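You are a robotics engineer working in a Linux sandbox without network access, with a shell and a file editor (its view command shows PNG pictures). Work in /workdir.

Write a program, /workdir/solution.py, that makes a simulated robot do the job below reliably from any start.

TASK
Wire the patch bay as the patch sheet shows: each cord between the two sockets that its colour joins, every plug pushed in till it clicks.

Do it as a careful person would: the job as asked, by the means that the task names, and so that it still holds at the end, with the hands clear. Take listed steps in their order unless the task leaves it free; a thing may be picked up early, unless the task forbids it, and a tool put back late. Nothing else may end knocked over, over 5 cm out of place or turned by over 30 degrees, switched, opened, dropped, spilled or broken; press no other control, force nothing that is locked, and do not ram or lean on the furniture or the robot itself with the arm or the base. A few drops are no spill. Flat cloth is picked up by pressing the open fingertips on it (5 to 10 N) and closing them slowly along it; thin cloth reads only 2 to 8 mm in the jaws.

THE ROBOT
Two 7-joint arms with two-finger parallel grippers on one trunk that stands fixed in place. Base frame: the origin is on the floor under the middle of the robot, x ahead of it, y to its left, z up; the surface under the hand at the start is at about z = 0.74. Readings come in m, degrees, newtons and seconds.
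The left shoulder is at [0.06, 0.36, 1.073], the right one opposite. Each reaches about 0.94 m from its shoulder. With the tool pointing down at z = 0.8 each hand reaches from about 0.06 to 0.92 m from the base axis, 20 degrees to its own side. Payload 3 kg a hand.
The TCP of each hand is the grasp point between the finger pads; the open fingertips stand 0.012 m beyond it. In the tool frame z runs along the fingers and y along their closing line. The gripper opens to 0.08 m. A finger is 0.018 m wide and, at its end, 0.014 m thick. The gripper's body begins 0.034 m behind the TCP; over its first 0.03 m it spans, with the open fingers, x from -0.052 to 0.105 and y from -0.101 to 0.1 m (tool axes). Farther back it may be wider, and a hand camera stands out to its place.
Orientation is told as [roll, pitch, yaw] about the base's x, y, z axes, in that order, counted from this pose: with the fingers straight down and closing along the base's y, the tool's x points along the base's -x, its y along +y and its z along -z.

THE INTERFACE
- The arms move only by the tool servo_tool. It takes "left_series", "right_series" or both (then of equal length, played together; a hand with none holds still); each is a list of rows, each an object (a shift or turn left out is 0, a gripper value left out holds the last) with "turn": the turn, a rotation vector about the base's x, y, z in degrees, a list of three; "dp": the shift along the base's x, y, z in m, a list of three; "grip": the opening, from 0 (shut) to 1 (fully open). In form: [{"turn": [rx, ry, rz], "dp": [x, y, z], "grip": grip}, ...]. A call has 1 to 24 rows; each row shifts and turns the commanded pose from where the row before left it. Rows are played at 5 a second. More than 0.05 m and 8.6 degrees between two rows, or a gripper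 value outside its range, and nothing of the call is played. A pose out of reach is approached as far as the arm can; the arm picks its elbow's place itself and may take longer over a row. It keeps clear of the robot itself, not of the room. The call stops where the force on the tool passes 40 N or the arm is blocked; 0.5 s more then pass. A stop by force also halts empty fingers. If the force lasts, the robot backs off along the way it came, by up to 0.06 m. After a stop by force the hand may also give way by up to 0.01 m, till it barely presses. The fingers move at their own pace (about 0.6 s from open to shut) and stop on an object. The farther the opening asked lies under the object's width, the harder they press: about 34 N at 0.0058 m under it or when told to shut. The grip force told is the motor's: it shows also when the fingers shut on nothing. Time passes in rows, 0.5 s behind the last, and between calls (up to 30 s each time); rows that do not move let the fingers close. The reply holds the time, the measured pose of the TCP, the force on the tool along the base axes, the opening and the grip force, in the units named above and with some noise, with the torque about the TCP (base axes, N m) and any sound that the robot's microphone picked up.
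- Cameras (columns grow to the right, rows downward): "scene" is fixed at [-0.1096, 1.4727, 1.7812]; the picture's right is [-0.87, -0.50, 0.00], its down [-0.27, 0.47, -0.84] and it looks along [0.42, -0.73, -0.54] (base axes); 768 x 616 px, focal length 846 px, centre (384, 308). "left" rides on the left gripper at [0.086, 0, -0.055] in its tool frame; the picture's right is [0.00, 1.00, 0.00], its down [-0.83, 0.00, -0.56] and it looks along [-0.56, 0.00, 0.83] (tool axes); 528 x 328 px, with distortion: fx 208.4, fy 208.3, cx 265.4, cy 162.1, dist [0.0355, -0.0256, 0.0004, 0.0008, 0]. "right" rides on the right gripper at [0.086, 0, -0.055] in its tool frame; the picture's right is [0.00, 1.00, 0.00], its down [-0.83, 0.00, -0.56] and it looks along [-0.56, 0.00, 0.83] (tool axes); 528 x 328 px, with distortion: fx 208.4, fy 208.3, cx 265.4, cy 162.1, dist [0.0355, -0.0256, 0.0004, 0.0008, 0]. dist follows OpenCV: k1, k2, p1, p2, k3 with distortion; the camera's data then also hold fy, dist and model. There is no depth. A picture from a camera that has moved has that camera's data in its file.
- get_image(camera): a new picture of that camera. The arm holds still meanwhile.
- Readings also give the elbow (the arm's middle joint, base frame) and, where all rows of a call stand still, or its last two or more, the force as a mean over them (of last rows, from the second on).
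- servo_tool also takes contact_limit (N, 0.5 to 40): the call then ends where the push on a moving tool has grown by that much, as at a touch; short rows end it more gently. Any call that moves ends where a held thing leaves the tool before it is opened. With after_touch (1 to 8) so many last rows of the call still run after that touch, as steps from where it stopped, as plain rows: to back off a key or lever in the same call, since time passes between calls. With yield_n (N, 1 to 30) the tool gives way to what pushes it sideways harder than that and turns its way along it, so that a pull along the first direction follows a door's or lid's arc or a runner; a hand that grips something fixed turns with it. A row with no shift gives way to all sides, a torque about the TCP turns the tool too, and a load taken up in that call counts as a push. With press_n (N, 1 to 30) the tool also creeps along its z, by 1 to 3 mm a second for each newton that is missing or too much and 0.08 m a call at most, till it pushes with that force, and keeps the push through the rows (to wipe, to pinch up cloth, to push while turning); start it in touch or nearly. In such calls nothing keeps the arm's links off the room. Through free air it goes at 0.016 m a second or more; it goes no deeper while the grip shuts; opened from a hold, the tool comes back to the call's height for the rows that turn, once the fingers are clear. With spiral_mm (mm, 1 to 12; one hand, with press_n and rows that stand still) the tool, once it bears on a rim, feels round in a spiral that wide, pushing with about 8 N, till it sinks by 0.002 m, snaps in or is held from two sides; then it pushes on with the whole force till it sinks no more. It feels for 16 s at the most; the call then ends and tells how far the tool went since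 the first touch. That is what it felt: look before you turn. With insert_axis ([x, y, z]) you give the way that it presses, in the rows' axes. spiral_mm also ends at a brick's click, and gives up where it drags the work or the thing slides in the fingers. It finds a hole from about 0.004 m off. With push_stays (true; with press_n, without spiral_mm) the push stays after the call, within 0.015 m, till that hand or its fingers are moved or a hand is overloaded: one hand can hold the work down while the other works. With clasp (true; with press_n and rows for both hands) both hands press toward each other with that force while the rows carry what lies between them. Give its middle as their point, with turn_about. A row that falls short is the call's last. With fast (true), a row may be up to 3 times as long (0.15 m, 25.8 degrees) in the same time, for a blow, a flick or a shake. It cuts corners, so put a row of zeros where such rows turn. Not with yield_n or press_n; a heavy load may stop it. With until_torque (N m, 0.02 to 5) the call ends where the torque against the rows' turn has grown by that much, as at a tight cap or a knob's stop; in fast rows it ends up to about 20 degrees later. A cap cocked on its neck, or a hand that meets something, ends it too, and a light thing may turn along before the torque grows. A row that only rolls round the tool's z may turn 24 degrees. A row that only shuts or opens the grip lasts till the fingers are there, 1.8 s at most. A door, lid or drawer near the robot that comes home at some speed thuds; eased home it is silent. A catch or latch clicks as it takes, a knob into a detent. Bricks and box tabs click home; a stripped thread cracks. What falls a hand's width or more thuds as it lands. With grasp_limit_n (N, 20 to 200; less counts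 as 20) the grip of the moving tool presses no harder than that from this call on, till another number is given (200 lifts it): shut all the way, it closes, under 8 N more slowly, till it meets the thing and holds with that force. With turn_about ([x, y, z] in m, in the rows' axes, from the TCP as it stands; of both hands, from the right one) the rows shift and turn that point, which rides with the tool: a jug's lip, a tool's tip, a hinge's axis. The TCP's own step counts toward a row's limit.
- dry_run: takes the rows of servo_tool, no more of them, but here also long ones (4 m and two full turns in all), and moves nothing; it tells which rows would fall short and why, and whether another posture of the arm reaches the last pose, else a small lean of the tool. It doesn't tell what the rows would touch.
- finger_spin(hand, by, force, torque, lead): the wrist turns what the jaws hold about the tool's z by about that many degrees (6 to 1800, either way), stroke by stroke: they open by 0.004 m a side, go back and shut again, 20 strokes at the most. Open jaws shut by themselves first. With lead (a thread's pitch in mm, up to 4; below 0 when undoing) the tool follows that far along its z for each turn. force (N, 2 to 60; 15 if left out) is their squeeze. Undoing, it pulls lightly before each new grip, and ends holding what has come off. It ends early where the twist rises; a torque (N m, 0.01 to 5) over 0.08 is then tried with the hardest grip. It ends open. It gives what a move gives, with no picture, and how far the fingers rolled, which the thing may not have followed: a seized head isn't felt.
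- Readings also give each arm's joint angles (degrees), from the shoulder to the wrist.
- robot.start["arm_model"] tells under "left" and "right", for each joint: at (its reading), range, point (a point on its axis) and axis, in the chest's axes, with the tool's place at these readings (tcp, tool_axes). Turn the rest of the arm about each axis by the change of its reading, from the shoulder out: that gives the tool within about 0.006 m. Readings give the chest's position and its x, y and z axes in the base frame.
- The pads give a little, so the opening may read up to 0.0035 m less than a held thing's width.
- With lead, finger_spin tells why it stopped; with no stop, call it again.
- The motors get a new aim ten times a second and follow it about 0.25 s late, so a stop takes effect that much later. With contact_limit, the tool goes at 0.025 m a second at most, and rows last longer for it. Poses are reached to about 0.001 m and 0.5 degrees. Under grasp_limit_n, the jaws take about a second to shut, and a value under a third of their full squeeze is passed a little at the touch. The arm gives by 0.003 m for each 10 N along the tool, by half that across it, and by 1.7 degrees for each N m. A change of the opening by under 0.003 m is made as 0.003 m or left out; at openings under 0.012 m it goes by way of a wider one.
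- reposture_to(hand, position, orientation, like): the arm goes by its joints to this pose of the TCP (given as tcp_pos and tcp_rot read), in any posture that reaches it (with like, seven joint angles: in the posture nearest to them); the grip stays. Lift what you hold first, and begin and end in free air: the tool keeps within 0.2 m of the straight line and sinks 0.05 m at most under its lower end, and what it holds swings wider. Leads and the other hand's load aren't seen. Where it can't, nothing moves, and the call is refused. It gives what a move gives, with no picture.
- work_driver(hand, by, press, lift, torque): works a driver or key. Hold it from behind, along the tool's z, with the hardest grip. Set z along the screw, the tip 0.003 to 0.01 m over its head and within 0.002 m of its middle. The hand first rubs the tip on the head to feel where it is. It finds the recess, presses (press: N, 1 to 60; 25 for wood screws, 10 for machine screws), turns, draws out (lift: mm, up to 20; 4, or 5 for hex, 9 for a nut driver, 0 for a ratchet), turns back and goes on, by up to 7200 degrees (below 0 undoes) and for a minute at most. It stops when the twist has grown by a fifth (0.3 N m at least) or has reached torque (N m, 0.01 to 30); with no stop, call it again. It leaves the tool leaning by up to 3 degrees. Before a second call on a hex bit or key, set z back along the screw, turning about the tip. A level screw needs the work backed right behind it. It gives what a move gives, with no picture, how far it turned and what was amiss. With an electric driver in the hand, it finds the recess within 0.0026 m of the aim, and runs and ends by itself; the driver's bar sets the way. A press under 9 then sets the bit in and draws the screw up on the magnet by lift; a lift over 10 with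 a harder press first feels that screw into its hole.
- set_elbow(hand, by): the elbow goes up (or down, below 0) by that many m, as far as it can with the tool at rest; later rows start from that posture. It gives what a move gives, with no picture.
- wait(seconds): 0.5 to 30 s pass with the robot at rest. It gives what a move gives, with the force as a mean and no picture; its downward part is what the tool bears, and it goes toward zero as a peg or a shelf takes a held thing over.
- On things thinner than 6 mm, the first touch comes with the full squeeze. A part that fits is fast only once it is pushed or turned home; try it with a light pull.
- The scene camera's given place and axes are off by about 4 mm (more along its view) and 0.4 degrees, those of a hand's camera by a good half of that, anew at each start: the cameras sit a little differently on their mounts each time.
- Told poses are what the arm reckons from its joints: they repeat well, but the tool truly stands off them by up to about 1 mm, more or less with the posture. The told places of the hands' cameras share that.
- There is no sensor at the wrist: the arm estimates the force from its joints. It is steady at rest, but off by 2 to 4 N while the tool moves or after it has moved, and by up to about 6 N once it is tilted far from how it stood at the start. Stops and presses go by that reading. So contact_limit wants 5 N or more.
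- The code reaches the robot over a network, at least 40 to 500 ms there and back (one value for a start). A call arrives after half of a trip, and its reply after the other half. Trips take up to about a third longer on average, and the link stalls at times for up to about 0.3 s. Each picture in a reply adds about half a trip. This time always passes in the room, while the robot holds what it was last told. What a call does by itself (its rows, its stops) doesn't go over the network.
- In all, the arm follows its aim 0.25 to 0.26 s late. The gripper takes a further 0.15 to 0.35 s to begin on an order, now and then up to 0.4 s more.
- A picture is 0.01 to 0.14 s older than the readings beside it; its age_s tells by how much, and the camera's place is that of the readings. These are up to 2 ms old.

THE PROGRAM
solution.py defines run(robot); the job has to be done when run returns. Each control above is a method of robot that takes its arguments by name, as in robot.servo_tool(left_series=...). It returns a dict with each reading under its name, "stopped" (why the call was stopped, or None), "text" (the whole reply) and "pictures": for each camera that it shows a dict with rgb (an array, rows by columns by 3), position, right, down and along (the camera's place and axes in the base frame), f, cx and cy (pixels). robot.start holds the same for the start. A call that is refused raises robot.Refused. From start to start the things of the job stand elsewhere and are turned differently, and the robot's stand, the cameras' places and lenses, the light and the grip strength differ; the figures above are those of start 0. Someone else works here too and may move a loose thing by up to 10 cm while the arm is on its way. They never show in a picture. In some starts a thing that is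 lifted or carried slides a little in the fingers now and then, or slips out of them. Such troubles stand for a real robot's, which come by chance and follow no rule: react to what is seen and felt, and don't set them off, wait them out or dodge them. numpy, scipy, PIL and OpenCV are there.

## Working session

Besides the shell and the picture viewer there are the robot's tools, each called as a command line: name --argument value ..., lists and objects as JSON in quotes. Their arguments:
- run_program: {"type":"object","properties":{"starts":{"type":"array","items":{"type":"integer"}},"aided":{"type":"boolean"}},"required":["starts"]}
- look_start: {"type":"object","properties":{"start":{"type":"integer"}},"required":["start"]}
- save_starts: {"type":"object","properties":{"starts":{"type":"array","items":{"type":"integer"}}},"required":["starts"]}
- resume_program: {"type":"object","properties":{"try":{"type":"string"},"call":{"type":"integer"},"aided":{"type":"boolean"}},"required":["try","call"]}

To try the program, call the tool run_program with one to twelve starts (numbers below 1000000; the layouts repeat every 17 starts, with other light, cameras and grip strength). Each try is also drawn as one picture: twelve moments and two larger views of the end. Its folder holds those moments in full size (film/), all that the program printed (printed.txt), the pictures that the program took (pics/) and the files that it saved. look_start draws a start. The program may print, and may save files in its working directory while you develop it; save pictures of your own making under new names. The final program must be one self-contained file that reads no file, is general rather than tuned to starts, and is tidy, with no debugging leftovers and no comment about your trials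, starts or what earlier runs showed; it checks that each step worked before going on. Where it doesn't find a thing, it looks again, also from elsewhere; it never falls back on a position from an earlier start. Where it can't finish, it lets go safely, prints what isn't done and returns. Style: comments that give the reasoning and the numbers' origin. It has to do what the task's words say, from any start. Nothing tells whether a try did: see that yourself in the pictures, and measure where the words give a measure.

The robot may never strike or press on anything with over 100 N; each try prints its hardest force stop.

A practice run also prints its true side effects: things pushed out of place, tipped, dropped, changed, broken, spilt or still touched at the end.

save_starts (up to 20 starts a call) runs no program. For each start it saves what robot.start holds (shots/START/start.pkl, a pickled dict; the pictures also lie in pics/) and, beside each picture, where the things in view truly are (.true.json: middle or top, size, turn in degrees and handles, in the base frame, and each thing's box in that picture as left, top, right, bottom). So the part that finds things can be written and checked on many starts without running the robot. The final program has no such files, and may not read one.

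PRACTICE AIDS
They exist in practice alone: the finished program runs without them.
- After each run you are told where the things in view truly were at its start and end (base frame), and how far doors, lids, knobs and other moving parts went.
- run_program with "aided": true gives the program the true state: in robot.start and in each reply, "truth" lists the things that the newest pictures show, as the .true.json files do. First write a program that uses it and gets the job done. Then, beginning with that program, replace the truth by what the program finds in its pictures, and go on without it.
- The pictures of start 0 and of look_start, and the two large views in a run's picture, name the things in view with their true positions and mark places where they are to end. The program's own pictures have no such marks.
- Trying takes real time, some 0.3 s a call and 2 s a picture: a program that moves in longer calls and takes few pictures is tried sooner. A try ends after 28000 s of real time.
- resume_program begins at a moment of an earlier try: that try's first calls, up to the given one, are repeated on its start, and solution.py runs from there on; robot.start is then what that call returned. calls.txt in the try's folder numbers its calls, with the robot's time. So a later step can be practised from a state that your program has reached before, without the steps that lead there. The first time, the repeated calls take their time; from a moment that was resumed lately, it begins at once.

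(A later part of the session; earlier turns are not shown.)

```bash
cd /workdir && cat src/50_arm.py dev/wrap.py dev/fake.py dev/fall.sh
```

```text
# ---------------------------------------------------------------------------
# What the arm can reach, and what the hand would touch
# ---------------------------------------------------------------------------

REST = np.array([0.0, -10.0, 0.0, 135.0, 0.0, 55.0, 0.0])    # joint angles with the hand ahead of its shoulder


class Arm:
    """The arm's joints, worked for many poses at once."""

    def __init__(self, start, hand):
        model, chest = start["arm_model"][hand], np.array(start["chest axes"])
        self.zero = np.array(model["at"])
        self.low, self.high = np.array(model["range"]).T
        self.points = start["chest position"] + np.array(model["point"]) @ chest
        self.joint_axes = unit(np.array(model["axis"]) @ chest)
        self.tcp, self.tool = tool_pose(start, hand)
        _, _, tcp, tool = self.forward(REST[None])
        self.rest_pose = as_pose(hand, tcp[0], tool[0])

    def forward(self, joints):
        rotation, offset = np.tile(np.eye(3), (len(joints), 1, 1)), np.zeros((len(joints), 3))
        points, axes = [], []
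        for point, axis, angle in zip(self.points, self.joint_axes, np.radians(joints - self.zero).T):
            points.append(rotation @ point + offset)
            axes.append(rotation @ axis)
            rotation = rotation @ Rotation.from_rotvec(angle[:, None] * axis).as_matrix()
            offset = points[-1] - rotation @ point
        return np.stack(points, 1), np.stack(axes, 1), rotation @ self.tcp + offset, rotation @ self.tool

    def towards(self, joints, goals, pull=0.0):
        """One step of the least joint motion, as the arm takes it. Returns joint angles, their places and the miss in m."""
        points, axes, tcp, tool = self.forward(joints)
        twist = Rotation.from_matrix(tool_axes(goals[:, 3:]) @ tool.transpose(0, 2, 1)).as_rotvec()
        error = np.c_[goals[:, :3] - tcp, 0.3 * twist]            # a radian counts as 0.3 m
        jacobian = np.concatenate([np.cross(axes, tcp[:, None] - points), 0.3 * axes], 2)
        inverse = jacobian @ np.linalg.inv(jacobian.transpose(0, 2, 1) @ jacobian + 2e-4 * np.eye(6))
        to_rest = pull * np.radians(REST - joints)
        step = to_rest + np.einsum("nji,ni->nj", inverse, error - np.einsum("nj,nji->ni", to_rest, jacobian))
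        return np.clip(joints + np.clip(np.degrees(step), -20, 20), self.low, self.high), points, np.linalg.norm(error, axis=1)

    def postures(self, poses):
        """The plain posture for each pose, reached straight from rest."""
        joints = np.tile(REST, (len(poses), 1))
        for share in np.r_[np.linspace(0, 1, 13)[1:], np.ones(8)]:
            joints, points, miss = self.towards(joints, self.rest_pose + share * (poses - self.rest_pose), 0.1 * (share < 1))
        return joints, points, miss

    def cramp(self, joints):
        """0 for an easy posture, growing near the joints' limits."""
        margin = np.minimum(joints - self.low, self.high - joints)
        margin[:, 3] = np.minimum(margin[:, 3], joints[:, 3] - 35)        # the elbow is straight at 27 degrees
        return (np.maximum(1 - margin / 25, 0) ** 2).sum(1) * 4

    def strain(self, poses):
        """A cost for each pose, infinite where it is out of reach or the wrist's bulk would come down on the bay."""
        joints, points, miss = self.postures(poses)
        cost = self.cramp(joints) + (joints[:, 4] / 100) ** 2
        return np.where((miss < 0.003) & (points[:, 4, 2] > BAY_TOP + 0.085), cost, np.inf)

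    def follow(self, joints, ways):
        """For each of several ways from the present posture: the worst miss, and a cost for the worst posture on it."""
        joints, worst_miss, worst = np.tile(joints, (len(ways), 1)), 0, 0
        stops = np.swapaxes(ways, 0, 1)
        for goals in np.concatenate([np.linspace(here, goal, 16) for here, goal in zip(stops, stops[1:])]):
            joints, _, miss = self.towards(self.towards(joints, goals)[0], goals)
            worst_miss = np.maximum(worst_miss, miss)
            worst = np.maximum(worst, self.cramp(joints) + np.clip(1 - joints[:, 5] / 12, 0, 2) ** 2)
        return worst_miss, worst + 5 * (joints[:, 5] < 0)


def box(x, y, z, tilt=0):
    """A part of the hand from its extents in the tool frame; each has its mirror image in y."""
    low, high = np.array([x, y, z]).T
    return (low + high) / 2, (high - low) / 2, turn([0, 1, 0], tilt)


def hand_boxes(opening):
    """The fingertips first. From the data sheet, and from touching the table at several tilts."""
    gap = opening / 2
    return [box((-0.009, 0.009), (gap, gap + 0.0145), (-0.008, 0.012)),
            box((-0.0095, 0.0095), (gap + 0.005, gap + 0.021), (-0.018, -0.008)),
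            box((-0.0105, 0.0105), (gap + 0.008, gap + 0.027), (-0.036, -0.018)),
            box((-0.02, 0.02), (0, 0.102), (-0.1, -0.034)),                       # body
            box((-0.029, 0.029), (0, 0.05), (-0.11, -0.065)),                     # where it thickens to its mount
            box((-0.052, 0), (0, 0.018), (-0.08, -0.043)),                        # the block opposite the camera
            box((0.081, 0.105), (0, 0.013), (-0.078, -0.053), tilt=-34),          # camera
            box((0.02, 0.09), (0, 0.007), (-0.089, -0.079), tilt=-20),            # its bracket
            box((-0.04, 0.04), (0, 0.092), (-0.155, -0.108)),                     # guide handle and cable
            box((-0.046, 0.046), (0, 0.046), (-0.26, -0.1))]                      # wrist


def in_tool(poses, points):
    """Coordinates of every point in the tool frame of every pose."""
    return ((points - poses[:, None, :3]) @ tool_axes(poses[:, 3:])).astype(np.float32)


def distances(local, boxes):
    """Distance of tool-frame points from the nearest of the boxes."""
    local = np.stack([local[..., 0], np.abs(local[..., 1]), local[..., 2]], -1)
    nearest = np.full(local.shape[:-1], np.inf, np.float32)
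    for middle, half, axes in boxes:
        beyond = np.abs((local - middle.astype(np.float32)) @ axes.astype(np.float32)) - half.astype(np.float32)
        np.maximum(beyond, 0, out=beyond)
        np.minimum(nearest, np.einsum("...i,...i", beyond, beyond), out=nearest)
    return np.sqrt(nearest)


def lowest_point(poses, boxes):
    corners = np.concatenate([middle + (grid(*[(-1, 1)] * 3).reshape(-1, 3) * half) @ axes.T
                              for middle, half, axes in boxes])
    corners = np.r_[corners, corners * [1, -1, 1]]
    return poses[:, 2] + (tool_axes(poses[:, 3:])[:, 2] @ corners.T).min(1)


def arch(first, second):
    """Points 0.01 m apart on a cord between two seated plugs: it stands up as half an ellipse, 0.16 m high."""
    angles = np.linspace(0, np.pi, 37)[:, None]
    return (first + second) / 2 + np.cos(angles) * (first - second) / 2 + (SEATED_HEIGHT + 0.16 * np.sin(angles)) * UP


class Room:
    """Rigid things that the hand must keep off, and loose ones that it had better not brush."""

    def __init__(self, bay, sheet, seated, loose=(), cords=()):
        case = grid(np.linspace(-1, 1, 14), np.linspace(-1, 1, 38), [0]).reshape(-1, 3) * [*BAY_HALF, 0]
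        rim = case[(np.abs(case[:, :2]) > BAY_HALF - 1e-4).any(1)]
        face = grid([0], np.linspace(-1, 1, 22) * SHEET_HALF_WIDTH, np.linspace(*SHEET_SPAN, 16)).reshape(-1, 3)
        brackets = [(x, y * (BAY_HALF[1] + 0.01), -0.04) for x in (-0.012, 0.012) for y in (1, -1)]
        gland = [(BAY_HALF[0] + x, -0.135, -0.025) for x in (0.01, 0.03)]         # where the bay's own cable leaves
        parts = [(bay.world(np.r_[case, rim - 0.015 * UP, rim - 0.03 * UP]), 0), (sheet.world(face), 0.012),
                 (bay.world(brackets), 0.012), (bay.world(gland), 0.018)]
        parts += [(bay.socket(s) + np.outer(np.arange(0.005, SEATED_HEIGHT + 0.002, 0.008), UP), BARREL) for s in seated]
        self.rigid = np.concatenate([points for points, _ in parts])
        self.radii = np.concatenate([np.full(len(points), radius) for points, radius in parts])
        self.arches = np.concatenate([np.zeros((0, 3))] + [arch(bay.socket(a), bay.socket(b)) for a, b in
                                                           itertools.combinations(seated, 2) if seated[a] == seated[b]])
        self.bay, self.loose, self.cords = bay, loose, dict(cords)

    def clearance(self, poses, opening):
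        """Least distance of the hand from anything rigid; the fingertips may go down to the table."""
        boxes = hand_boxes(opening)
        near = np.linalg.norm(self.rigid - poses[:, :3].mean(0), axis=1) < 0.3 + np.ptp(poses[:, :3], axis=0).max()
        gaps = distances(in_tool(poses, self.rigid[near]), boxes) - self.radii[near]
        return np.minimum(gaps.min(1, initial=1), lowest_point(poses, boxes[1:]) - TABLE)

    def brushing(self, poses, opening, besides=None):
        """A cost for the cords and loose plugs that the hand would push aside."""
        boxes = hand_boxes(opening)
        # An arch gives way easily at its top, less so just over a plug.
        depth = np.maximum(1 - distances(in_tool(poses, self.arches), boxes) / 0.01, 0)
        cost = depth @ (0.015 / (self.arches[:, 2] - BAY_TOP - SEATED_HEIGHT + 0.02))
        soft = np.concatenate([np.zeros((0, 3)), *self.cords.values()])
        soft = soft[np.linalg.norm(soft - poses[:, :3].mean(0), axis=1) < 0.25]
        if besides:
            soft = soft[off_axis(soft, besides) > 0.012]
        cost += 0.3 * np.sqrt((distances(in_tool(poses, soft), boxes) < 0.003).sum(1))
        for plug in self.loose:
            if not besides or np.linalg.norm(plug.middle - besides.middle) > 0.008:
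                gaps = distances(in_tool(poses, plug.at(np.linspace(HEEL, TIP, 9))), boxes)
                cost += np.maximum(np.r_[[BARREL] * 5, [PIN] * 4] + 0.003 - gaps, 0).max(1) / 0.002
        return cost


# ---- development wrapper (not part of the final program) ----
import pickle as _pk, time as _time, traceback as _tb
np.set_printoptions(precision=4, suppress=True, linewidth=250)
_LOG = []; _R = [None]
def _fmt(x):
    if isinstance(x, (float, np.floating)): return '%.3g' % x
    if isinstance(x, np.ndarray): return '[' + ' '.join('%.4f' % v if abs(v) < 1 else '%.1f' % v for v in x.ravel()) + ']'
    if isinstance(x, (list, tuple)): return '(' + ', '.join(map(_fmt, x)) + ')'
    return str(x)
def note(*a):
    _R[0].out.write('#%d t%.0f ' % (len(_LOG), _R[0].t) + ' '.join(map(_fmt, a)) + '\n'); _R[0].out.flush()
def tag(rig, hand, tag, held):
    rig.robot.tag(tag, held); r = rig.robot.last
    if 'truth' in r:
        tcp, T = tool_pose(rig.reading, hand); mine = tcp + T @ held.at(0.008); A = np.c_[held.pin, [0, 1, 0], np.cross([0, 1, 0], held.pin)]
        for t in r['truth']:
            if t['name'] == held.colour + ' cord plug' and np.linalg.norm(mine - t['centre']) < .025:
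                note('  true', tag, np.round((t['centre'] - mine) @ T @ A * 1e3, 1), t.get('tilt'), round(angle_between(T @ held.pin, -UP)))
def truth(rig, colour, spot):
    for t in rig.robot.last.get('truth', []):
        if t['name'] == colour + ' cord plug' and np.linalg.norm(spot - t['centre']) < .15: note('  is', np.array(t['centre']) - spot, t.get('tilt'))
def peek(rig, hand, name, held):
    rig.picture(hand); tag(rig, hand, name, held)
    if name == 'hover': scene(rig)
def scene(rig): rig.robot.get_image(camera="scene")
_LIMIT = 12; _N = [0]
class _Abort(Exception): pass
class _Rec:
    def __init__(s, robot):
        s.robot, s.start, s.Refused, s.t = robot, robot.start, robot.Refused, 0
        s.out = open('notes.txt', 'w'); s.f = open('log.pkl', 'wb'); _pk.dump(('start', {}, dict(robot.start)), s.f)
    def tag(s, tag, held): _pk.dump(('tag', dict(tag=tag, colour=held.colour, middle=held.middle, pin=held.pin), {}), s.f); s.f.flush()
    def __getattr__(s, name):
        def call(**k):
            r = s.last = getattr(s.robot, name)(**k); _LOG.append(name); s.t = r.get('time', s.t)
            if s.t > 1700: raise _Abort()
            d = dict(r); d.pop('text', None) if name != 'dry_run' else None
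            d['pictures'] = {c: dict(p, rgb=cv2.imencode('.png', p['rgb'])[1]) for c, p in r.get('pictures', {}).items()}
            _pk.dump((name, k, d), s.f); s.f.flush()
            if name == 'servo_tool' and (r['stopped'] or r.get('heard')) and 'press_n' not in k: note('  stop/sound', r['stopped'], r.get('heard'))
            return r
        return call
_run = run; _print = print
def print(*a):
    note('PRINT', *a); _N[0] += str(a[0]).startswith('Trying')
    if not str(a[0]).startswith('Trying'): _print(*a)
    if _N[0] > _LIMIT: raise _Abort()
def run(robot):
    _R[0] = _Rec(robot); t = _time.time()
    try: _run(_R[0])
    except _Abort: _print('aborted')
    except Exception: note(_tb.format_exc()); raise
    finally: note('real %.0f s' % (_time.time() - t))
"""kinematic fake of the robot with stubbed perception: python dev/fake.py [-v] [-f rate] layouts"""
from data import *
import time, traceback
args=sys.argv[1:]; VERB='-v' in args; args=[a for a in args if a!='-v']
RATE=0; TRACE=None
if '-t' in args: i=args.index('-t'); TRACE=int(args[i+1]),int(args[i+2]),args[i+3]; del args[i:i+4]
if '-f' in args: i=args.index('-f'); RATE=float(args[i+1]); del args[i:i+2]
G=source(); globals().update({k:v for k,v in G.items() if not k.startswith('__')})
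lay,wiring=pickle.load(open('dev/lay.pkl','rb')); STOCK=pickle.load(open('dev/stock.pkl','rb'))
def where():
    return '/'.join(f.name for f in traceback.extract_stack() if f.filename=='sol' and f.name not in('run','wire','advance','call','play','servo','go','move','carry'))
class Fake:
    Refused=KeyError
    def __init__(s,n):
        s.start=pickle.load(open(f'shots/{n}/start.pkl','rb')); s.arms={h:Arm(s.start,h) for h in SIDE}
        s.q={h:np.array(s.start[h+'_joint angles'],float)[None] for h in SIDE}; s.w={h:.08 for h in SIDE}; s.t=0; s.n=0; s.flags={}; s.job=None
        s.rng=np.random.default_rng(n)
    def tp(s,h):
        _,_,p,T=s.arms[h].forward(s.q[h]); return p[0],T[0]
    def reply(s,**k):
        r=dict(stopped=None,time=s.t); s.n+=1
        for h in SIDE:
            p,T=s.tp(h); r[h+'_tcp_pos']=p; r[h+'_tcp_rot']=Rotation.from_matrix(T@FINGERS_DOWN).as_euler('xyz',degrees=True)
            r[h+'_gripper_width']=s.w[h]; r[h+'_joint angles']=s.q[h][0].copy(); r[h+'_wrist_force']=np.zeros(3); r[h+'_elbow']=s.arms[h].forward(s.q[h])[0][0,3]
        if TRACE and TRACE[0]<=s.n<=TRACE[1]:
            print(s.n,where()[-28:].rjust(28),*[f"{as_pose(h,*s.tp(h))[:3].round(2)} {as_pose(h,*s.tp(h))[3:].round().astype(int)} {s.q[h][0].round().astype(int)}" for h in SIDE if h[0] in TRACE[2]])
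        r.update(k); return r
    def flag(s,what,h,val):
        k=(s.job.colour,h[0],where(),what)
        if k not in s.flags or abs(val)>abs(s.flags[k][0]): s.flags[k]=(val,s.n,as_pose(h,*s.tp(h)),s.q[h][0].round())
    def check(s,h,miss):
        q=s.q[h][0]; pts=s.arms[h].forward(s.q[h])[0][0]
        if miss>.01: s.flag('miss',h,miss)
        if q[3]>171: s.flag('q4',h,q[3])
        if abs(q[4])>158: s.flag('q5',h,q[4])
        if q[5]<-10: s.flag('q6',h,q[5])
        if q[6]<-204 or q[6]>114: s.flag('q7',h,q[6])
        if pts[3,2]<.95: s.flag('elbow',h,1/pts[3,2])
        if pts[4,2]<.85: s.flag('wristlow',h,1/pts[4,2])
        j=s.job
        if j.sheet is not None:
            room=s.room(); pose=as_pose(h,*s.tp(h))[None]; c=room.clearance(pose,s.w[h])[0]
            if c<0.001 and not (h in j.holds or s.w[h]<.03) or c<-.0075 or (c<0.001 and s.bare.clearance(pose,s.w[h])[0]<.001): s.flag('touch',h,c-1e-3)
        if j.sheet is not None and h=='left':
            a,b=[np.linspace(s.arms[k].forward(s.q[k])[0][0][4],s.tp(k)[0],6) for k in SIDE]
            d=np.linalg.norm(a[:,None]-b,axis=2).min()
            if d<.16: s.flag('hands',h,1/d)
        if len(j.holds)==2:
            d=np.linalg.norm(s.tp('left')[0]-s.tp('right')[0])
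            if d>.36 and 'take_hanging' not in where() and 'side_by_side' not in where() or d>.41: s.flag('taut',h,d)
        elif len(j.holds)==1 and h in j.holds:
            for k in j.goals.values():
                if k in j.seated:
                    d=np.linalg.norm(s.tp(h)[0]-j.bay.socket(k)-SEATED_HEIGHT*UP)
                    if d>.35: s.flag('taut',h,d)
    def room(s):
        key=tuple(s.job.seated)
        if getattr(s,'key',None)!=key: s.key=key; s._room=s.job.bare_room(); s.bare=Room(s.job.bay,s.job.sheet,{})
        return s._room
    def servo_tool(s,press_n=None,contact_limit=None,spiral_mm=None,insert_axis=None,**series):
        assert set(series)<={'left_series','right_series'},series
        n={len(v) for v in series.values()}; assert len(n)==1; n=n.pop(); assert 1<=n<=24
        cmd={k[:-7]:list(s.tp(k[:-7])) for k in series}; extra={}
        if press_n:
            h,=cmd; s.t+=4
            if press_n>20 and s.rng.random()>2*RATE: extra['heard']='snap'; cmd[h][0]=cmd[h][0]-DETENT*UP
        for i in range(n):
            for h,c in cmd.items():
                row=series[h+'_series'][i]; dp=np.array(row.get('dp',[0,0,0])); t=np.array(row.get('turn',[0,0,0]))
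                assert np.linalg.norm(dp)<=.05 and np.linalg.norm(t)<=8.6,row
                if 'grip' in row:
                    assert 0<=row['grip']<=1
                    s.w[h]=row['grip']*.08 or (.0135 if s.rng.random()>RATE else 0.)
                c[0]=c[0]+dp; c[1]=Rotation.from_rotvec(t,degrees=True).as_matrix()@c[1]
                goal=as_pose(h,*c)[None]
                for _ in range(3 if i<n-1 else 8): s.q[h],_,miss=s.arms[h].towards(s.q[h],goal)
                s.check(h,miss[0])
                if h in s.job.holds and s.rng.random()<RATE/150 and not press_n:
                    s.w[h]=0.; s.t+=.2*i+.8; return s.reply(stopped='the held thing left the tool')
        s.t+=.2*n+.8
        return s.reply(**extra)
    def set_elbow(s,hand,by):
        A=s.arms[hand]; goal=as_pose(hand,*s.tp(hand))[None]; z0=A.forward(s.q[hand])[0][0,3,2]
        for _ in range(200):
            z=A.forward(s.q[hand]+np.r_[np.zeros((1,7)),np.eye(7)*.1])[0][:,3,2]
            if z[0]>z0+by: break
            q=s.q[hand]+unit(z[1:]-z[0])
            for _ in range(2): q=A.towards(q,goal)[0]
            s.q[hand]=q
        s.t+=3; return s.reply()
    def reposture_to(s,hand,position,orientation,like):
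        s.q[hand]=np.array(like)[None]; s.t+=2.5; r=s.reply()
        assert np.abs(Rotation.from_euler('xyz',orientation,degrees=True).as_matrix()@FINGERS_DOWN-s.tp(hand)[1]).max()<.02
        return r
class V:
    def __init__(s,h): s.hand=h
    def remount(s,m): pass
def trial(n):
    F=Fake(n); o,y,so,sy=lay[n]; bay=Bay(*o,y); sheet=Sheet(*so,sy,30); loose,cords=STOCK[n]
    def note(*a):
        if VERB: print('#%d'%F.n,*a)
        elif a[0] in('swing','stray','elbow'): F.flag(a[0],a[1],1)
    def find_plugs(views,colour):
        if 'find_hanging' in where(): return [hanging(views)]
        return [Plug(c,m,p,.8) for c,m,p in loose if c==colour]
    def hanging(views,spot=None):
        r=np.random.default_rng(F.job.hangings+len(F.job.seated)*7+n*100+F.n//50)
        return Plug(F.job.colour,F.job.station(views[0].hand)+r.normal(size=3)*[.015,.015,.008]+.07*UP,-UP+r.normal(size=3)*.15,.8)
    Rig.picture=lambda s,h:(setattr(F,'t',F.t+.5),V(h))[1]
    G.update(note=note,peek=lambda*a:0,scene=lambda*a:0,find_bay=lambda v:bay,fit_bay=lambda b,v:(bay,{h:np.zeros(6) for h in SIDE}),read_sheet=lambda v:(sheet,wiring),
      add_evidence=lambda*a:0,find_plugs=find_plugs,trace_cords=lambda*a:{c:p for c,p in cords.items() if c not in F.job.seated.values()},refine=lambda v,p,*a,**k:Plug(p.colour,p.middle,p.pin,.8),
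      find_hanging_white=hanging,follow_cord=lambda v,p:p.at(TAIL)+np.cumsum([.008*unit(-p.pin*.8**i+UP*(1-.8**i)) for i in range(25)],0),plug_shows=lambda*a:F.rng.random()<.6,find_socket=lambda*a:None,
      print=lambda*a:print('   ',F.n,F.job.colour,*a))
    init=Job.__init__
    def mine(s,r): init(s,r); F.job=s
    Job.__init__=mine; t=time.time()
    try: G['run'](F)
    finally: Job.__init__=init
    print(f'== {n}: calls {F.n} sim {F.t:.0f} cpu {time.time()-t:.0f}')
    for k,v in F.flags.items(): print('     ',*k,'%.3f'%v[0],v[1],v[2][:3].round(2),v[2][3:].round().astype(int),v[3].astype(int))
for n in map(int,args): trial(n)
#!/bin/bash
cd /workdir; export OMP_NUM_THREADS=1
(timeout 570 python dev/fake.py "$@" 0 1 2 3 4 5 6 7 8 > /tmp/a.txt 2>&1 & timeout 570 python dev/fake.py "$@" 9 10 11 12 13 14 15 16 > /tmp/b.txt 2>&1; wait); cat /tmp/a.txt /tmp/b.txt > /tmp/ab.txt
```

```bash
cd /workdir && cat src/40_plug.py src/20_view.py; sed -n 1,40p src/30_bay.py
```

```text
# ---------------------------------------------------------------------------
# Plugs
# ---------------------------------------------------------------------------

# Places along a plug, from the middle of its barrel towards the tip.
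TIP, RING, SHOULDER, HEEL, TAIL = 0.045, 0.0356, 0.016, -0.016, -0.028       # RING is the pin's black insulator
PIN_LENGTH, SEATED_HEIGHT = TIP - SHOULDER, SHOULDER - TAIL
BARREL, PIN = 0.007, 0.0032                   # radii
FIT_SHORT = 0.002                             # blur rounds the shoulder off, so a fitted outline lies this far back
LYING = TABLE + BARREL                        # height of a plug's axis when it lies flat
TABLE_EXTENT = ((0.28, 1.0), (-0.85, 0.85))   # where plugs are looked for


class Plug:
    def __init__(self, colour, middle, pin, score=1.0):
        self.colour, self.middle, self.pin, self.score = colour, np.asarray(middle, float), unit(pin), score

    def at(self, along):
        return self.middle + np.multiply.outer(along, self.pin)


def local_median(grey, size):
    return cv2.medianBlur(np.clip(grey * 128, 0, 255).astype(np.uint8), size) / np.float32(128)


def table_brightness(view, grey, bare):
    """The table's grey round each pixel: a median over 0.07 m, which plugs and cords don't sway but shadows do."""
    size = 2 * int(np.clip(0.035 * view.focal[0] / (view.place[2] - TABLE), 15, 60)) + 1
    chequer = np.indices(grey.shape).sum(0) % 2 * 2           # as many lows as highs leave a median as it is
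    median = local_median(np.where(bare, grey, chequer), size)
    enough = cv2.blur(bare.astype(np.float32), (size, size)) > 0.15
    return np.where(enough, np.clip(median, 0.45, 2), 1).astype(np.float32)


def add_evidence(view, bay, sheet):
    """Give the view a map for each colour: +1 on that colour, -1 off it, 0 where the picture can't tell."""
    rgb = balanced(view)
    shares = colour_shares(rgb)
    coloured = np.minimum(sum(shares[colour] for colour in HUES), 1)
    _, y, z = np.moveaxis(view.on_plane(sheet, 0), 2, 0)
    known = (view.free > 0) & ~((np.abs(y) < SHEET_HALF_WIDTH + 0.005) & (z > SHEET_SPAN[0]) & (z < SHEET_SPAN[1]))
    top = np.abs(view.on_plane(bay, 2)[..., :2])
    case = (top < BAY_HALF + 0.002).all(2)
    # The label strips and the sockets' rings are as light as a white plug.
    printed = case & ((np.abs(top[..., 0] - np.mean(LABEL_BAND)) < np.ptp(LABEL_BAND) / 2 + 0.002)
                      | (np.hypot(top[..., 0] - ROW_GAP / 2, top[..., 1] % PITCH - PITCH / 2) < 0.009))
    view.grey = rgb.mean(2)
    table = table_brightness(view, view.grey, known & ~case & (coloured < 0.2) & (view.grey > 0.45))
    table[case] = 0.55                        # over the dark case, white in shade stands out as well
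    # White is 1.6 times as light as the table on top, and about 1.2 times towards its flanks.
    shares["white"] = np.clip((view.grey / table - 1.05) / 0.3, 0, 1) * shares["grey"]
    view.evidence = {}
    for colour in COLOURS:
        share = shares[colour]
        covered = np.clip(coloured - (share if colour in HUES else 0), 0, 1)      # another cord may lie on top
        signed = (2 * share - 1 + covered) * (known if colour in HUES else known & ~printed)
        view.evidence[colour] = cv2.GaussianBlur(np.clip(signed, -1, 1).astype(np.float32), (0, 0), 0.6)
    view.coloured, view.known = coloured, known.astype(np.float32)


WHITE_LIFT = 0.0035
# The outline of barrel and cone as (place along the plug, radius).
FLANK = np.array([(s, BARREL) for s in np.linspace(0.014, -0.014, 7)]
                 + [(-0.0185, 0.0052), (-0.022, 0.0043), (-0.0255, 0.0035)])


def outline_score(views, colour, middles, pins):
    """How well plugs at these poses match the pictures: about 0.8 for a plug, 0.35 for bare cord."""
    total = weight = 0
    along, radius = FLANK.T
    shown = middles
    if colour == "white":         # only its lit upper side stands out from the table
        shown, radius = middles + WHITE_LIFT * (UP - pins[:, 2:] * pins), radius * 0.92
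    for view in views:
        sight = shown - view.place
        distance = np.linalg.norm(sight, axis=1, keepdims=True)
        sight = sight / distance
        end_on = (sight * pins).sum(1, keepdims=True)
        across = unit(np.cross(pins, sight))
        ahead = unit(pins - end_on * sight)                       # the pin's direction in the picture
        rim = np.cross(across, pins) * -np.sign(end_on)           # the side of the shoulder that shows foremost
        margin = np.maximum(1.3 * distance / view.focal[0], 0.001)
        axis = shown[:, None] + along[:, None] * pins[:, None]
        inside, outside = [axis[:, ::2]], []
        for side in (1, -1):
            inside.append(axis + side * (radius - margin)[..., None] * across[:, None])
            outside.append(axis + side * (radius + margin)[..., None] * across[:, None])
            for spread in (0.7, 0.8, 0.9):
                edge = shown + SHOULDER * pins + radius[0] * (side * spread * across + np.sqrt(1 - spread ** 2) * rim)
                inside.append((edge - margin * ahead - side * 0.5 * margin * across)[:, None])
                outside.append((edge + margin * ahead)[:, None])
        inside, outside = np.concatenate(inside, 1), np.concatenate(outside, 1)
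        values = view.look_up(view.evidence[colour], np.concatenate([inside, outside], 1))
        count = inside.shape[1]
        nearness = 1 / distance.mean()                            # a nearer picture tells more
        total = total + nearness * (values[:, :count].mean(1) - values[:, count:].mean(1)) / 2
        weight += nearness
    slope = np.abs(pins[:, 2])
    lowest = np.minimum(middles[:, 2] - SHOULDER * slope - BARREL * np.sqrt(1 - np.minimum(slope, 1) ** 2),
                        middles[:, 2] + TIP * pins[:, 2])
    return total / weight - 30 * np.maximum(TABLE - 0.001 - lowest, 0)


def pin_score(views, plug):
    """0 to 1: a bare metal pin stands out ahead of the barrel, and ends at the tip."""
    scores = []
    for view in views:
        across = unit(np.cross(plug.pin, plug.middle - view.place))
        axis = plug.at(np.r_[np.linspace(0.021, 0.033, 5), 0.041, np.linspace(0.051, 0.057, 3)])
        strip = axis[:, None] + np.array([-6, -2, -1, 0, 1, 2, 6])[:, None] * 0.001 * across
        if view.look_up(view.known, axis).mean() < 0.7:
            continue
        grey = view.look_up(view.grey, strip)
        contrast = np.minimum(*[np.abs(grey[:, 1:-1] - grey[:, [k]]).max(1) for k in (0, -1)])
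        metal = np.clip(contrast / 0.25 - 0.3, 0, 1) * (1 - view.look_up(view.coloured, axis))
        scores.append(metal[:6].mean() * (1 - 0.7 * metal[6:].min()))
    return np.mean(scores) if scores else 0.5


def climb(score, start, spread, samples=160):
    """The best parameters near `start`: sample round the estimate, move to the best eighth, and narrow in."""
    random = np.random.default_rng(0)
    mean, spread = np.array(start, float), np.diag(spread)
    for _ in range(8):
        trials = mean + random.standard_normal((samples, len(mean))) @ spread
        best = trials[np.argsort(-score(trials))[:20]]
        steps, mean = best - (mean + best.mean(0)) / 2, best.mean(0)
        spread = np.linalg.cholesky(steps.T @ steps / len(best) * 1.2 + 1e-14 * np.eye(len(mean))).T
    return mean


def refine(views, plug, shift, tilt, level=False):
    """The best pose nearby; with `level` the plug keeps its height and slope."""
    def score(poses):
        return outline_score(views, plug.colour, poses[:, :3], unit(poses[:, 3:]))

    pose = climb(score, np.r_[plug.middle, plug.pin], np.outer([shift, tilt], [1, 1, not level]).ravel())
    return Plug(plug.colour, pose[:3], pose[3:], score(pose[None])[0])


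def settle(views, plug):
    """The refined pose; flat on the table if that fits about as well, since two pictures tell a slope only to 5 degrees."""
    plug = refine(views, plug, 0.003, 0.2)
    if plug.middle[2] < LYING + 0.007 and abs(plug.pin[2]) < 0.35:
        flat = refine(views, Plug(plug.colour, [*plug.middle[:2], LYING], plug.pin * [1, 1, 0]), 0.002, 0.05, level=True)
        if flat.score > plug.score - 0.035:
            return flat
    return plug


def barrel_seeds(views, colour):
    """Points where the colour is too thick for a cord in one picture and also shows in the others."""
    soft = [cv2.GaussianBlur(view.evidence[colour], (0, 0), 1.5) for view in views]
    heights = np.arange(LYING, TABLE + 0.2, 0.002)
    seeds = []
    for view, image in zip(views, soft):
        thickness = cv2.distanceTransform((view.evidence[colour] > 0).astype(np.uint8), cv2.DIST_L2, 5)
        thickness = cv2.GaussianBlur(thickness, (0, 0), 1.5)
        peaks = np.argwhere((thickness == ndimage.maximum_filter(thickness, 9)) & (thickness > 1.5))
        for v, u in peaks[np.argsort(-thickness[tuple(peaks.T)])][:40]:
            points = np.array([view.at_height([u, v], z) for z in heights])
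            radius = thickness[v, u] * ((points - view.place) @ view.axes[2]) / view.focal[0]
            fits = (radius > 0.003) & (radius < 0.011) & (points[:, 2] < view.place[2] - 0.05)
            for axis, (low, high) in enumerate(TABLE_EXTENT):
                fits &= (points[:, axis] > low) & (points[:, axis] < high)
            support = sum(other.look_up(values, points) for other, values in zip(views, soft) if other is not view)
            support = np.where(fits, support - 2 * (heights - LYING), -9)
            if support.max() > 0.3:
                seeds.append((support.max() + 200 * radius[support.argmax()], points[support.argmax()]))
    kept = []
    for _, point in sorted(seeds, key=lambda seed: -seed[0]):
        if all(np.linalg.norm(point - other) > 0.014 for other in kept):
            kept.append(point)
    return kept[:8]


def sphere(count):
    z = np.linspace(-1, 1, count)
    angle = np.arange(count) * np.pi * (3 - np.sqrt(5))
    return np.c_[np.sqrt(1 - z * z) * np.cos(angle), np.sqrt(1 - z * z) * np.sin(angle), z]


def showing(views, colour, point):
    """The views in which a plug at this point would be in sight."""
    around = point + 0.015 * sphere(12)
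    return [view for view in views if np.abs(view.look_up(view.evidence[colour], around)).mean() > 0.35]


def find_plugs(views, colour):
    """The plugs of a colour that at least two of the views show, the best match first."""
    directions = sphere(400)
    plugs = []
    for seed in barrel_seeds(views, colour):
        seen = showing(views, colour, seed)
        if len(seen) < 2 or any(np.linalg.norm(p.at([0.008, -0.008, -0.02]) - seed, axis=1).min() < 0.009 for p in plugs):
            continue
        pins = np.tile(directions, (3, 1))
        middles = seed + np.repeat([-0.006, 0, 0.006], len(directions))[:, None] * pins
        best = outline_score(seen, colour, middles, pins).argmax()
        first = settle(seen, Plug(colour, middles[best], pins[best]))
        # Barrel and cone are nearly alike end for end, so the other way round gets its own try.
        both = [first, settle(seen, Plug(colour, first.at(-0.004), -first.pin))]
        for plug in both:
            plug.score += 0.3 * (pin_score(seen, plug) - 1)
        plug = max(both, key=lambda p: p.score)
        if plug.score > 0.3:
            plugs.append(plug)
    plugs.sort(key=lambda p: -p.score)
    return [p for i, p in enumerate(plugs) if all(np.linalg.norm(p.middle - q.middle) > 0.012 for q in plugs[:i])]


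def find_hanging_white(views, spot):
    """Hanging, a white barrel is as grey as the table. What shows is its dark pin and the lit rim of its heel."""
    maps = []
    for view in views:
        ratio = cv2.GaussianBlur(view.grey, (0, 0), 0.6) / np.maximum(local_median(view.grey, 25), 0.6)
        plain = view.known * (1 - view.coloured) * (ndimage.minimum_filter(local_median(view.grey, 15), 9) > 0.65)
        maps.append([np.float32(plain * np.clip(x, 0, 1)) for x in ((0.9 - ratio) / 0.35, (ratio - 1.03) / 0.25)])
        view.evidence["white"] = np.float32(plain * np.clip(np.abs(ratio - 1) / 0.1 - 0.5, -0.5, 0.4))    # its faint cord

    def score(poses):
        middles, pins, total = poses[:, None, :3], unit(poses[:, None, 3:]), 0
        for view, (dark, light) in zip(views, maps):
            sight = unit(middles - view.place)
            across = unit(np.cross(pins, sight))
            near = np.cross(pins, across)
            hidden = BARREL * np.abs((sight * pins).sum(2) / (sight * near).sum(2))[..., None]    # by the barrel's rim
            root, tip = middles + (SHOULDER + hidden) * pins, middles + TIP * pins
            bar = root + np.linspace(0.1, 0.9, 6)[:, None] * (tip - root)
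            around = [bar + 1.6 * PIN * across, bar - 1.6 * PIN * across, root - 0.002 * pins, tip + 0.003 * pins]
            arc = np.radians(np.linspace(-80, 80, 7))[:, None]
            rim = middles + HEEL * pins + 0.0062 * (np.cos(arc) * near + np.sin(arc) * across)
            total = total + view.look_up(dark, bar).mean(1) - sum(view.look_up(dark, p).mean(1) for p in around) / 3
            total = total + (view.look_up(light, rim) - view.look_up(light, rim + 0.004 * pins)).mean(1)
        return total / (1.5 * len(views))

    points = (spot + grid(*[np.arange(-0.07, 0.07, 0.002)] * 2, np.arange(-0.055, 0.02, 0.003))).reshape(-1, 3)
    darkness = np.min([view.look_up(cv2.GaussianBlur(dark, (0, 0), 2), points) for view, (dark, _) in zip(views, maps)], 0)
    pins = np.tile(sphere(3000)[:400], (5, 1))                    # up to 43 degrees off plumb
    poses = np.c_[points[darkness.argmax()] - np.repeat(np.linspace(0.027, 0.043, 5), 400)[:, None] * pins, pins]
    pose = climb(score, poses[score(poses).argmax()], np.repeat([0.0015, 0.04], 3))
    return Plug("white", pose[:3], pose[3:], score(pose[None])[0])


def plug_shows(view, colour, mouth):
    """Whether the foot of a barrel of that colour stands right on a socket. White is judged higher up, where it has
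    the dark case behind it instead of the socket's ring."""
    near = unit((view.place - mouth) * [1, 1, 0])
    heights = np.linspace(0.002, 0.007, 4) + 0.011 * (colour == "white")
    face = grid([0.9 * BARREL], [-0.003, 0, 0.003], heights) @ np.array([near, np.cross(UP, near), UP])
    return view.look_up(view.evidence[colour], mouth + face).mean() > 0.2


def off_axis(points, plug):
    """Distance of points from the plug's axis, between its tail and its tip."""
    along = np.clip((points - plug.middle) @ plug.pin, TAIL, TIP)
    return np.linalg.norm(points - plug.at(along), axis=1)


def follow_cord(views, plug):
    """The first 0.2 m of a hanging plug's cord, step by step: where the pictures show it, else towards plumb."""
    soft = [cv2.GaussianBlur(view.evidence[plug.colour], (0, 0), 1.2) for view in views]
    bends = 0.1 * grid(*[np.arange(-4, 5)] * 3).reshape(-1, 3)
    points, onward = [plug.at(TAIL)], -plug.pin
    for _ in range(25):
        ways = unit(onward + bends)
        seen = sum(view.look_up(image, points[-1] + 0.008 * ways) for view, image in zip(views, soft))
        plumb = unit(np.r_[(plug.middle - points[-1])[:2], 0.08])
        best = ways[(seen - (bends ** 2).sum(1) + 2 * ways @ plumb).argmax()]
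        points.append(points[-1] + 0.008 * best)
        onward = unit(onward + best)
    return np.array(points)


def trace_cords(first, second):
    """{colour: points in space, about 5 mm apart}: each pixel is put at the lowest height where both views agree."""
    heights = TABLE + np.arange(0, 0.27, 0.002)
    cords = {}
    for colour in COLOURS:
        pixels = np.argwhere(first.evidence[colour][::2, ::2] > 0.3)[:, ::-1] * 2
        if len(pixels) == 0:
            continue
        pixels = pixels[::1 + len(pixels) // 1500]
        rays = first.rays(pixels)
        rays = rays[rays[:, 2] < -0.4]
        points = first.place + rays[:, None] * ((heights - first.place[2]) / rays[:, 2:])[..., None]
        agree = second.look_up(second.evidence[colour], points) > 0.2
        begun = np.cumsum(agree, 1) > 0
        run = agree & (np.cumsum(begun & ~agree, 1) == 0)
        found = (run.sum(1) > 0) & (run.sum(1) < 25)          # a long run: the cord lies along the baseline
        points = (points * run[..., None]).sum(1)[found] / run.sum(1)[found, None]
        for axis, (low, high) in enumerate(TABLE_EXTENT):
            points = points[(points[:, axis] > low) & (points[:, axis] < high)]
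        cords[colour] = points[np.unique(np.round(points / 0.005), axis=0, return_index=True)[1]]
    return cords


# ---------------------------------------------------------------------------
# Pictures
# ---------------------------------------------------------------------------

class View:
    """One picture of a hand camera, with its lens, its place and the hand's pose."""

    def __init__(self, picture, hand, reading, mount):
        self.hand = hand
        self.rgb = np.asarray(picture["rgb"], np.float32)
        self.focal = np.array([picture["f"], picture.get("fy", picture["f"])])
        self.centre = np.array([picture["cx"], picture["cy"]])
        self.dist = np.array(picture.get("dist", np.zeros(5)), float)
        u, _, vt = np.linalg.svd(np.array([picture[k] for k in ("right", "down", "along")], float))
        self.told = np.array(picture["position"], float), u @ vt
        self.tcp, self.tool = tool_pose(reading, hand)
        self.opening = reading[hand + "_gripper_width"]
        self.remount(mount)
        self.free = self._unhidden()

    def remount(self, mount):
        """Correct the told camera pose by a shift (m) and a turn (rad) in the camera's axes."""
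        place, axes = self.told
        self.place = place + mount[:3] @ axes
        self.axes = Rotation.from_rotvec(mount[3:]).as_matrix() @ axes

    def project(self, points):
        """Pixels of base-frame points; points behind or far beside the lens land off the picture."""
        p = (np.asarray(points) - self.place) @ self.axes.T
        depth = np.maximum(p[..., 2], 1e-4)
        x, y = p[..., 0] / depth, p[..., 1] / depth
        r2 = np.minimum(x * x + y * y, 2.6)       # the polynomial folds back past the corners
        k1, k2, p1, p2, k3 = self.dist
        gain = 1 + r2 * (k1 + r2 * (k2 + r2 * k3))
        bent = np.stack([x * gain + 2 * p1 * x * y + p2 * (r2 + 2 * x * x),
                         y * gain + p1 * (r2 + 2 * y * y) + 2 * p2 * x * y], -1)
        return np.clip(bent * self.focal + self.centre, -3000, 3000)

    def rays(self, pixels):
        lens = np.array([[self.focal[0], 0, self.centre[0]], [0, self.focal[1], self.centre[1]], [0, 0, 1]])
        pixels = np.asarray(pixels, float)
        flat = cv2.undistortPoints(pixels.reshape(-1, 1, 2), lens, self.dist)[:, 0]
        return unit(np.c_[flat, np.ones(len(flat))] @ self.axes).reshape(*pixels.shape[:-1], 3)

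    def at_height(self, pixels, z):
        rays = self.rays(pixels)
        return self.place + rays * ((z - self.place[2]) / np.minimum(rays[..., 2:], -1e-3))

    def on_plane(self, frame, axis, level=0.0):
        """For every pixel: where it looks at the plane on which a frame's coordinate `axis` is `level`, in that frame."""
        rows, columns = self.free.shape
        rays = self.rays(grid(np.arange(columns), np.arange(rows)).swapaxes(0, 1)) @ frame.axes
        eye = frame.local(self.place)
        reach = (level - eye[axis]) / (rays[..., axis] + 1e-12)
        return eye + rays * np.where(reach > 0, reach, 1e3)[..., None]

    def look_up(self, image, points):
        """Values of a picture-sized array at base-frame points, 0 off the picture."""
        return sample(image, self.project(points))

    def _unhidden(self):
        """1 where the hand's own fingers and palm do not cover the picture."""
        mask = np.ones(self.rgb.shape[:2], np.uint8)
        for sign in (1, -1):
            for near, far in zip(FINGER_SECTIONS, FINGER_SECTIONS[1:]):
                corners = [(x, sign * (self.opening / 2 + y), z) for z, half, inner, outer in (near, far)
                           for x in (-half, half) for y in (inner, outer)]
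                pixels = self.project(self.tcp + np.array(corners) @ self.tool.T)
                cv2.fillConvexPoly(mask, cv2.convexHull(np.round(pixels).astype(np.int32)), 0)
        mask[-8:] = 0
        return cv2.erode(mask, np.ones((5, 5), np.uint8)).astype(np.float32)


def sample(image, pixels):
    flat = pixels.reshape(-1, 2).astype(np.float32)
    padded = np.pad(flat, ((0, -len(flat) % 512), (0, 0))).reshape(-1, 512, 2)    # remap wants a 2-D map
    values = cv2.remap(image, padded, None, cv2.INTER_LINEAR).reshape(-1, *image.shape[2:])
    return values[:len(flat)].reshape(*pixels.shape[:-1], *image.shape[2:])


# A finger's cross-sections from tip to root: z, half width, inner and outer y beyond half the opening.
FINGER_SECTIONS = [(0.012, 0.009, 0.0, 0.0145), (-0.007, 0.009, 0.0, 0.015),
                   (-0.009, 0.009, 0.007, 0.016), (-0.026, 0.0105, 0.012, 0.027),
                   (-0.045, 0.0105, 0.012, 0.027)]


# ---------------------------------------------------------------------------
# The patch bay, and the cameras' mounts
# ---------------------------------------------------------------------------

BACK, FRONT = 0, 1            # rows; a socket is (row, column), column 0 at the robot's left
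COLUMNS = 8
PITCH, ROW_GAP = 0.043, 0.056                 # socket spacing, measured in pictures like all sizes here
BAY_HALF = np.array([0.066, 0.185])           # half depth and half length of the case
BAY_TOP = TABLE + 0.048
LABEL_BAND = (0.044, 0.060)                   # distance of the cream label strips from the middle line
SOCKETS = list(itertools.product((BACK, FRONT), range(COLUMNS)))


class Frame:
    """A level frame: x points away from the robot, y to its left."""

    def __init__(self, x, y, z, yaw):
        self.origin, self.yaw, self.axes = np.array([x, y, z]), yaw, turn(UP, yaw)

    def world(self, local):
        return self.origin + np.asarray(local, float) @ self.axes.T

    def local(self, points):
        return (np.asarray(points, float) - self.origin) @ self.axes


class Bay(Frame):
    """The origin is the middle of the top face."""

    def socket(self, socket):
        row, column = socket
        return self.world([(0.5 - row) * ROW_GAP, ((COLUMNS - 1) / 2 - column) * PITCH, 0])


def from_above(view, image, xs, ys, z):
    return view.look_up(image, grid(xs, ys, [z])[:, :, 0])
```

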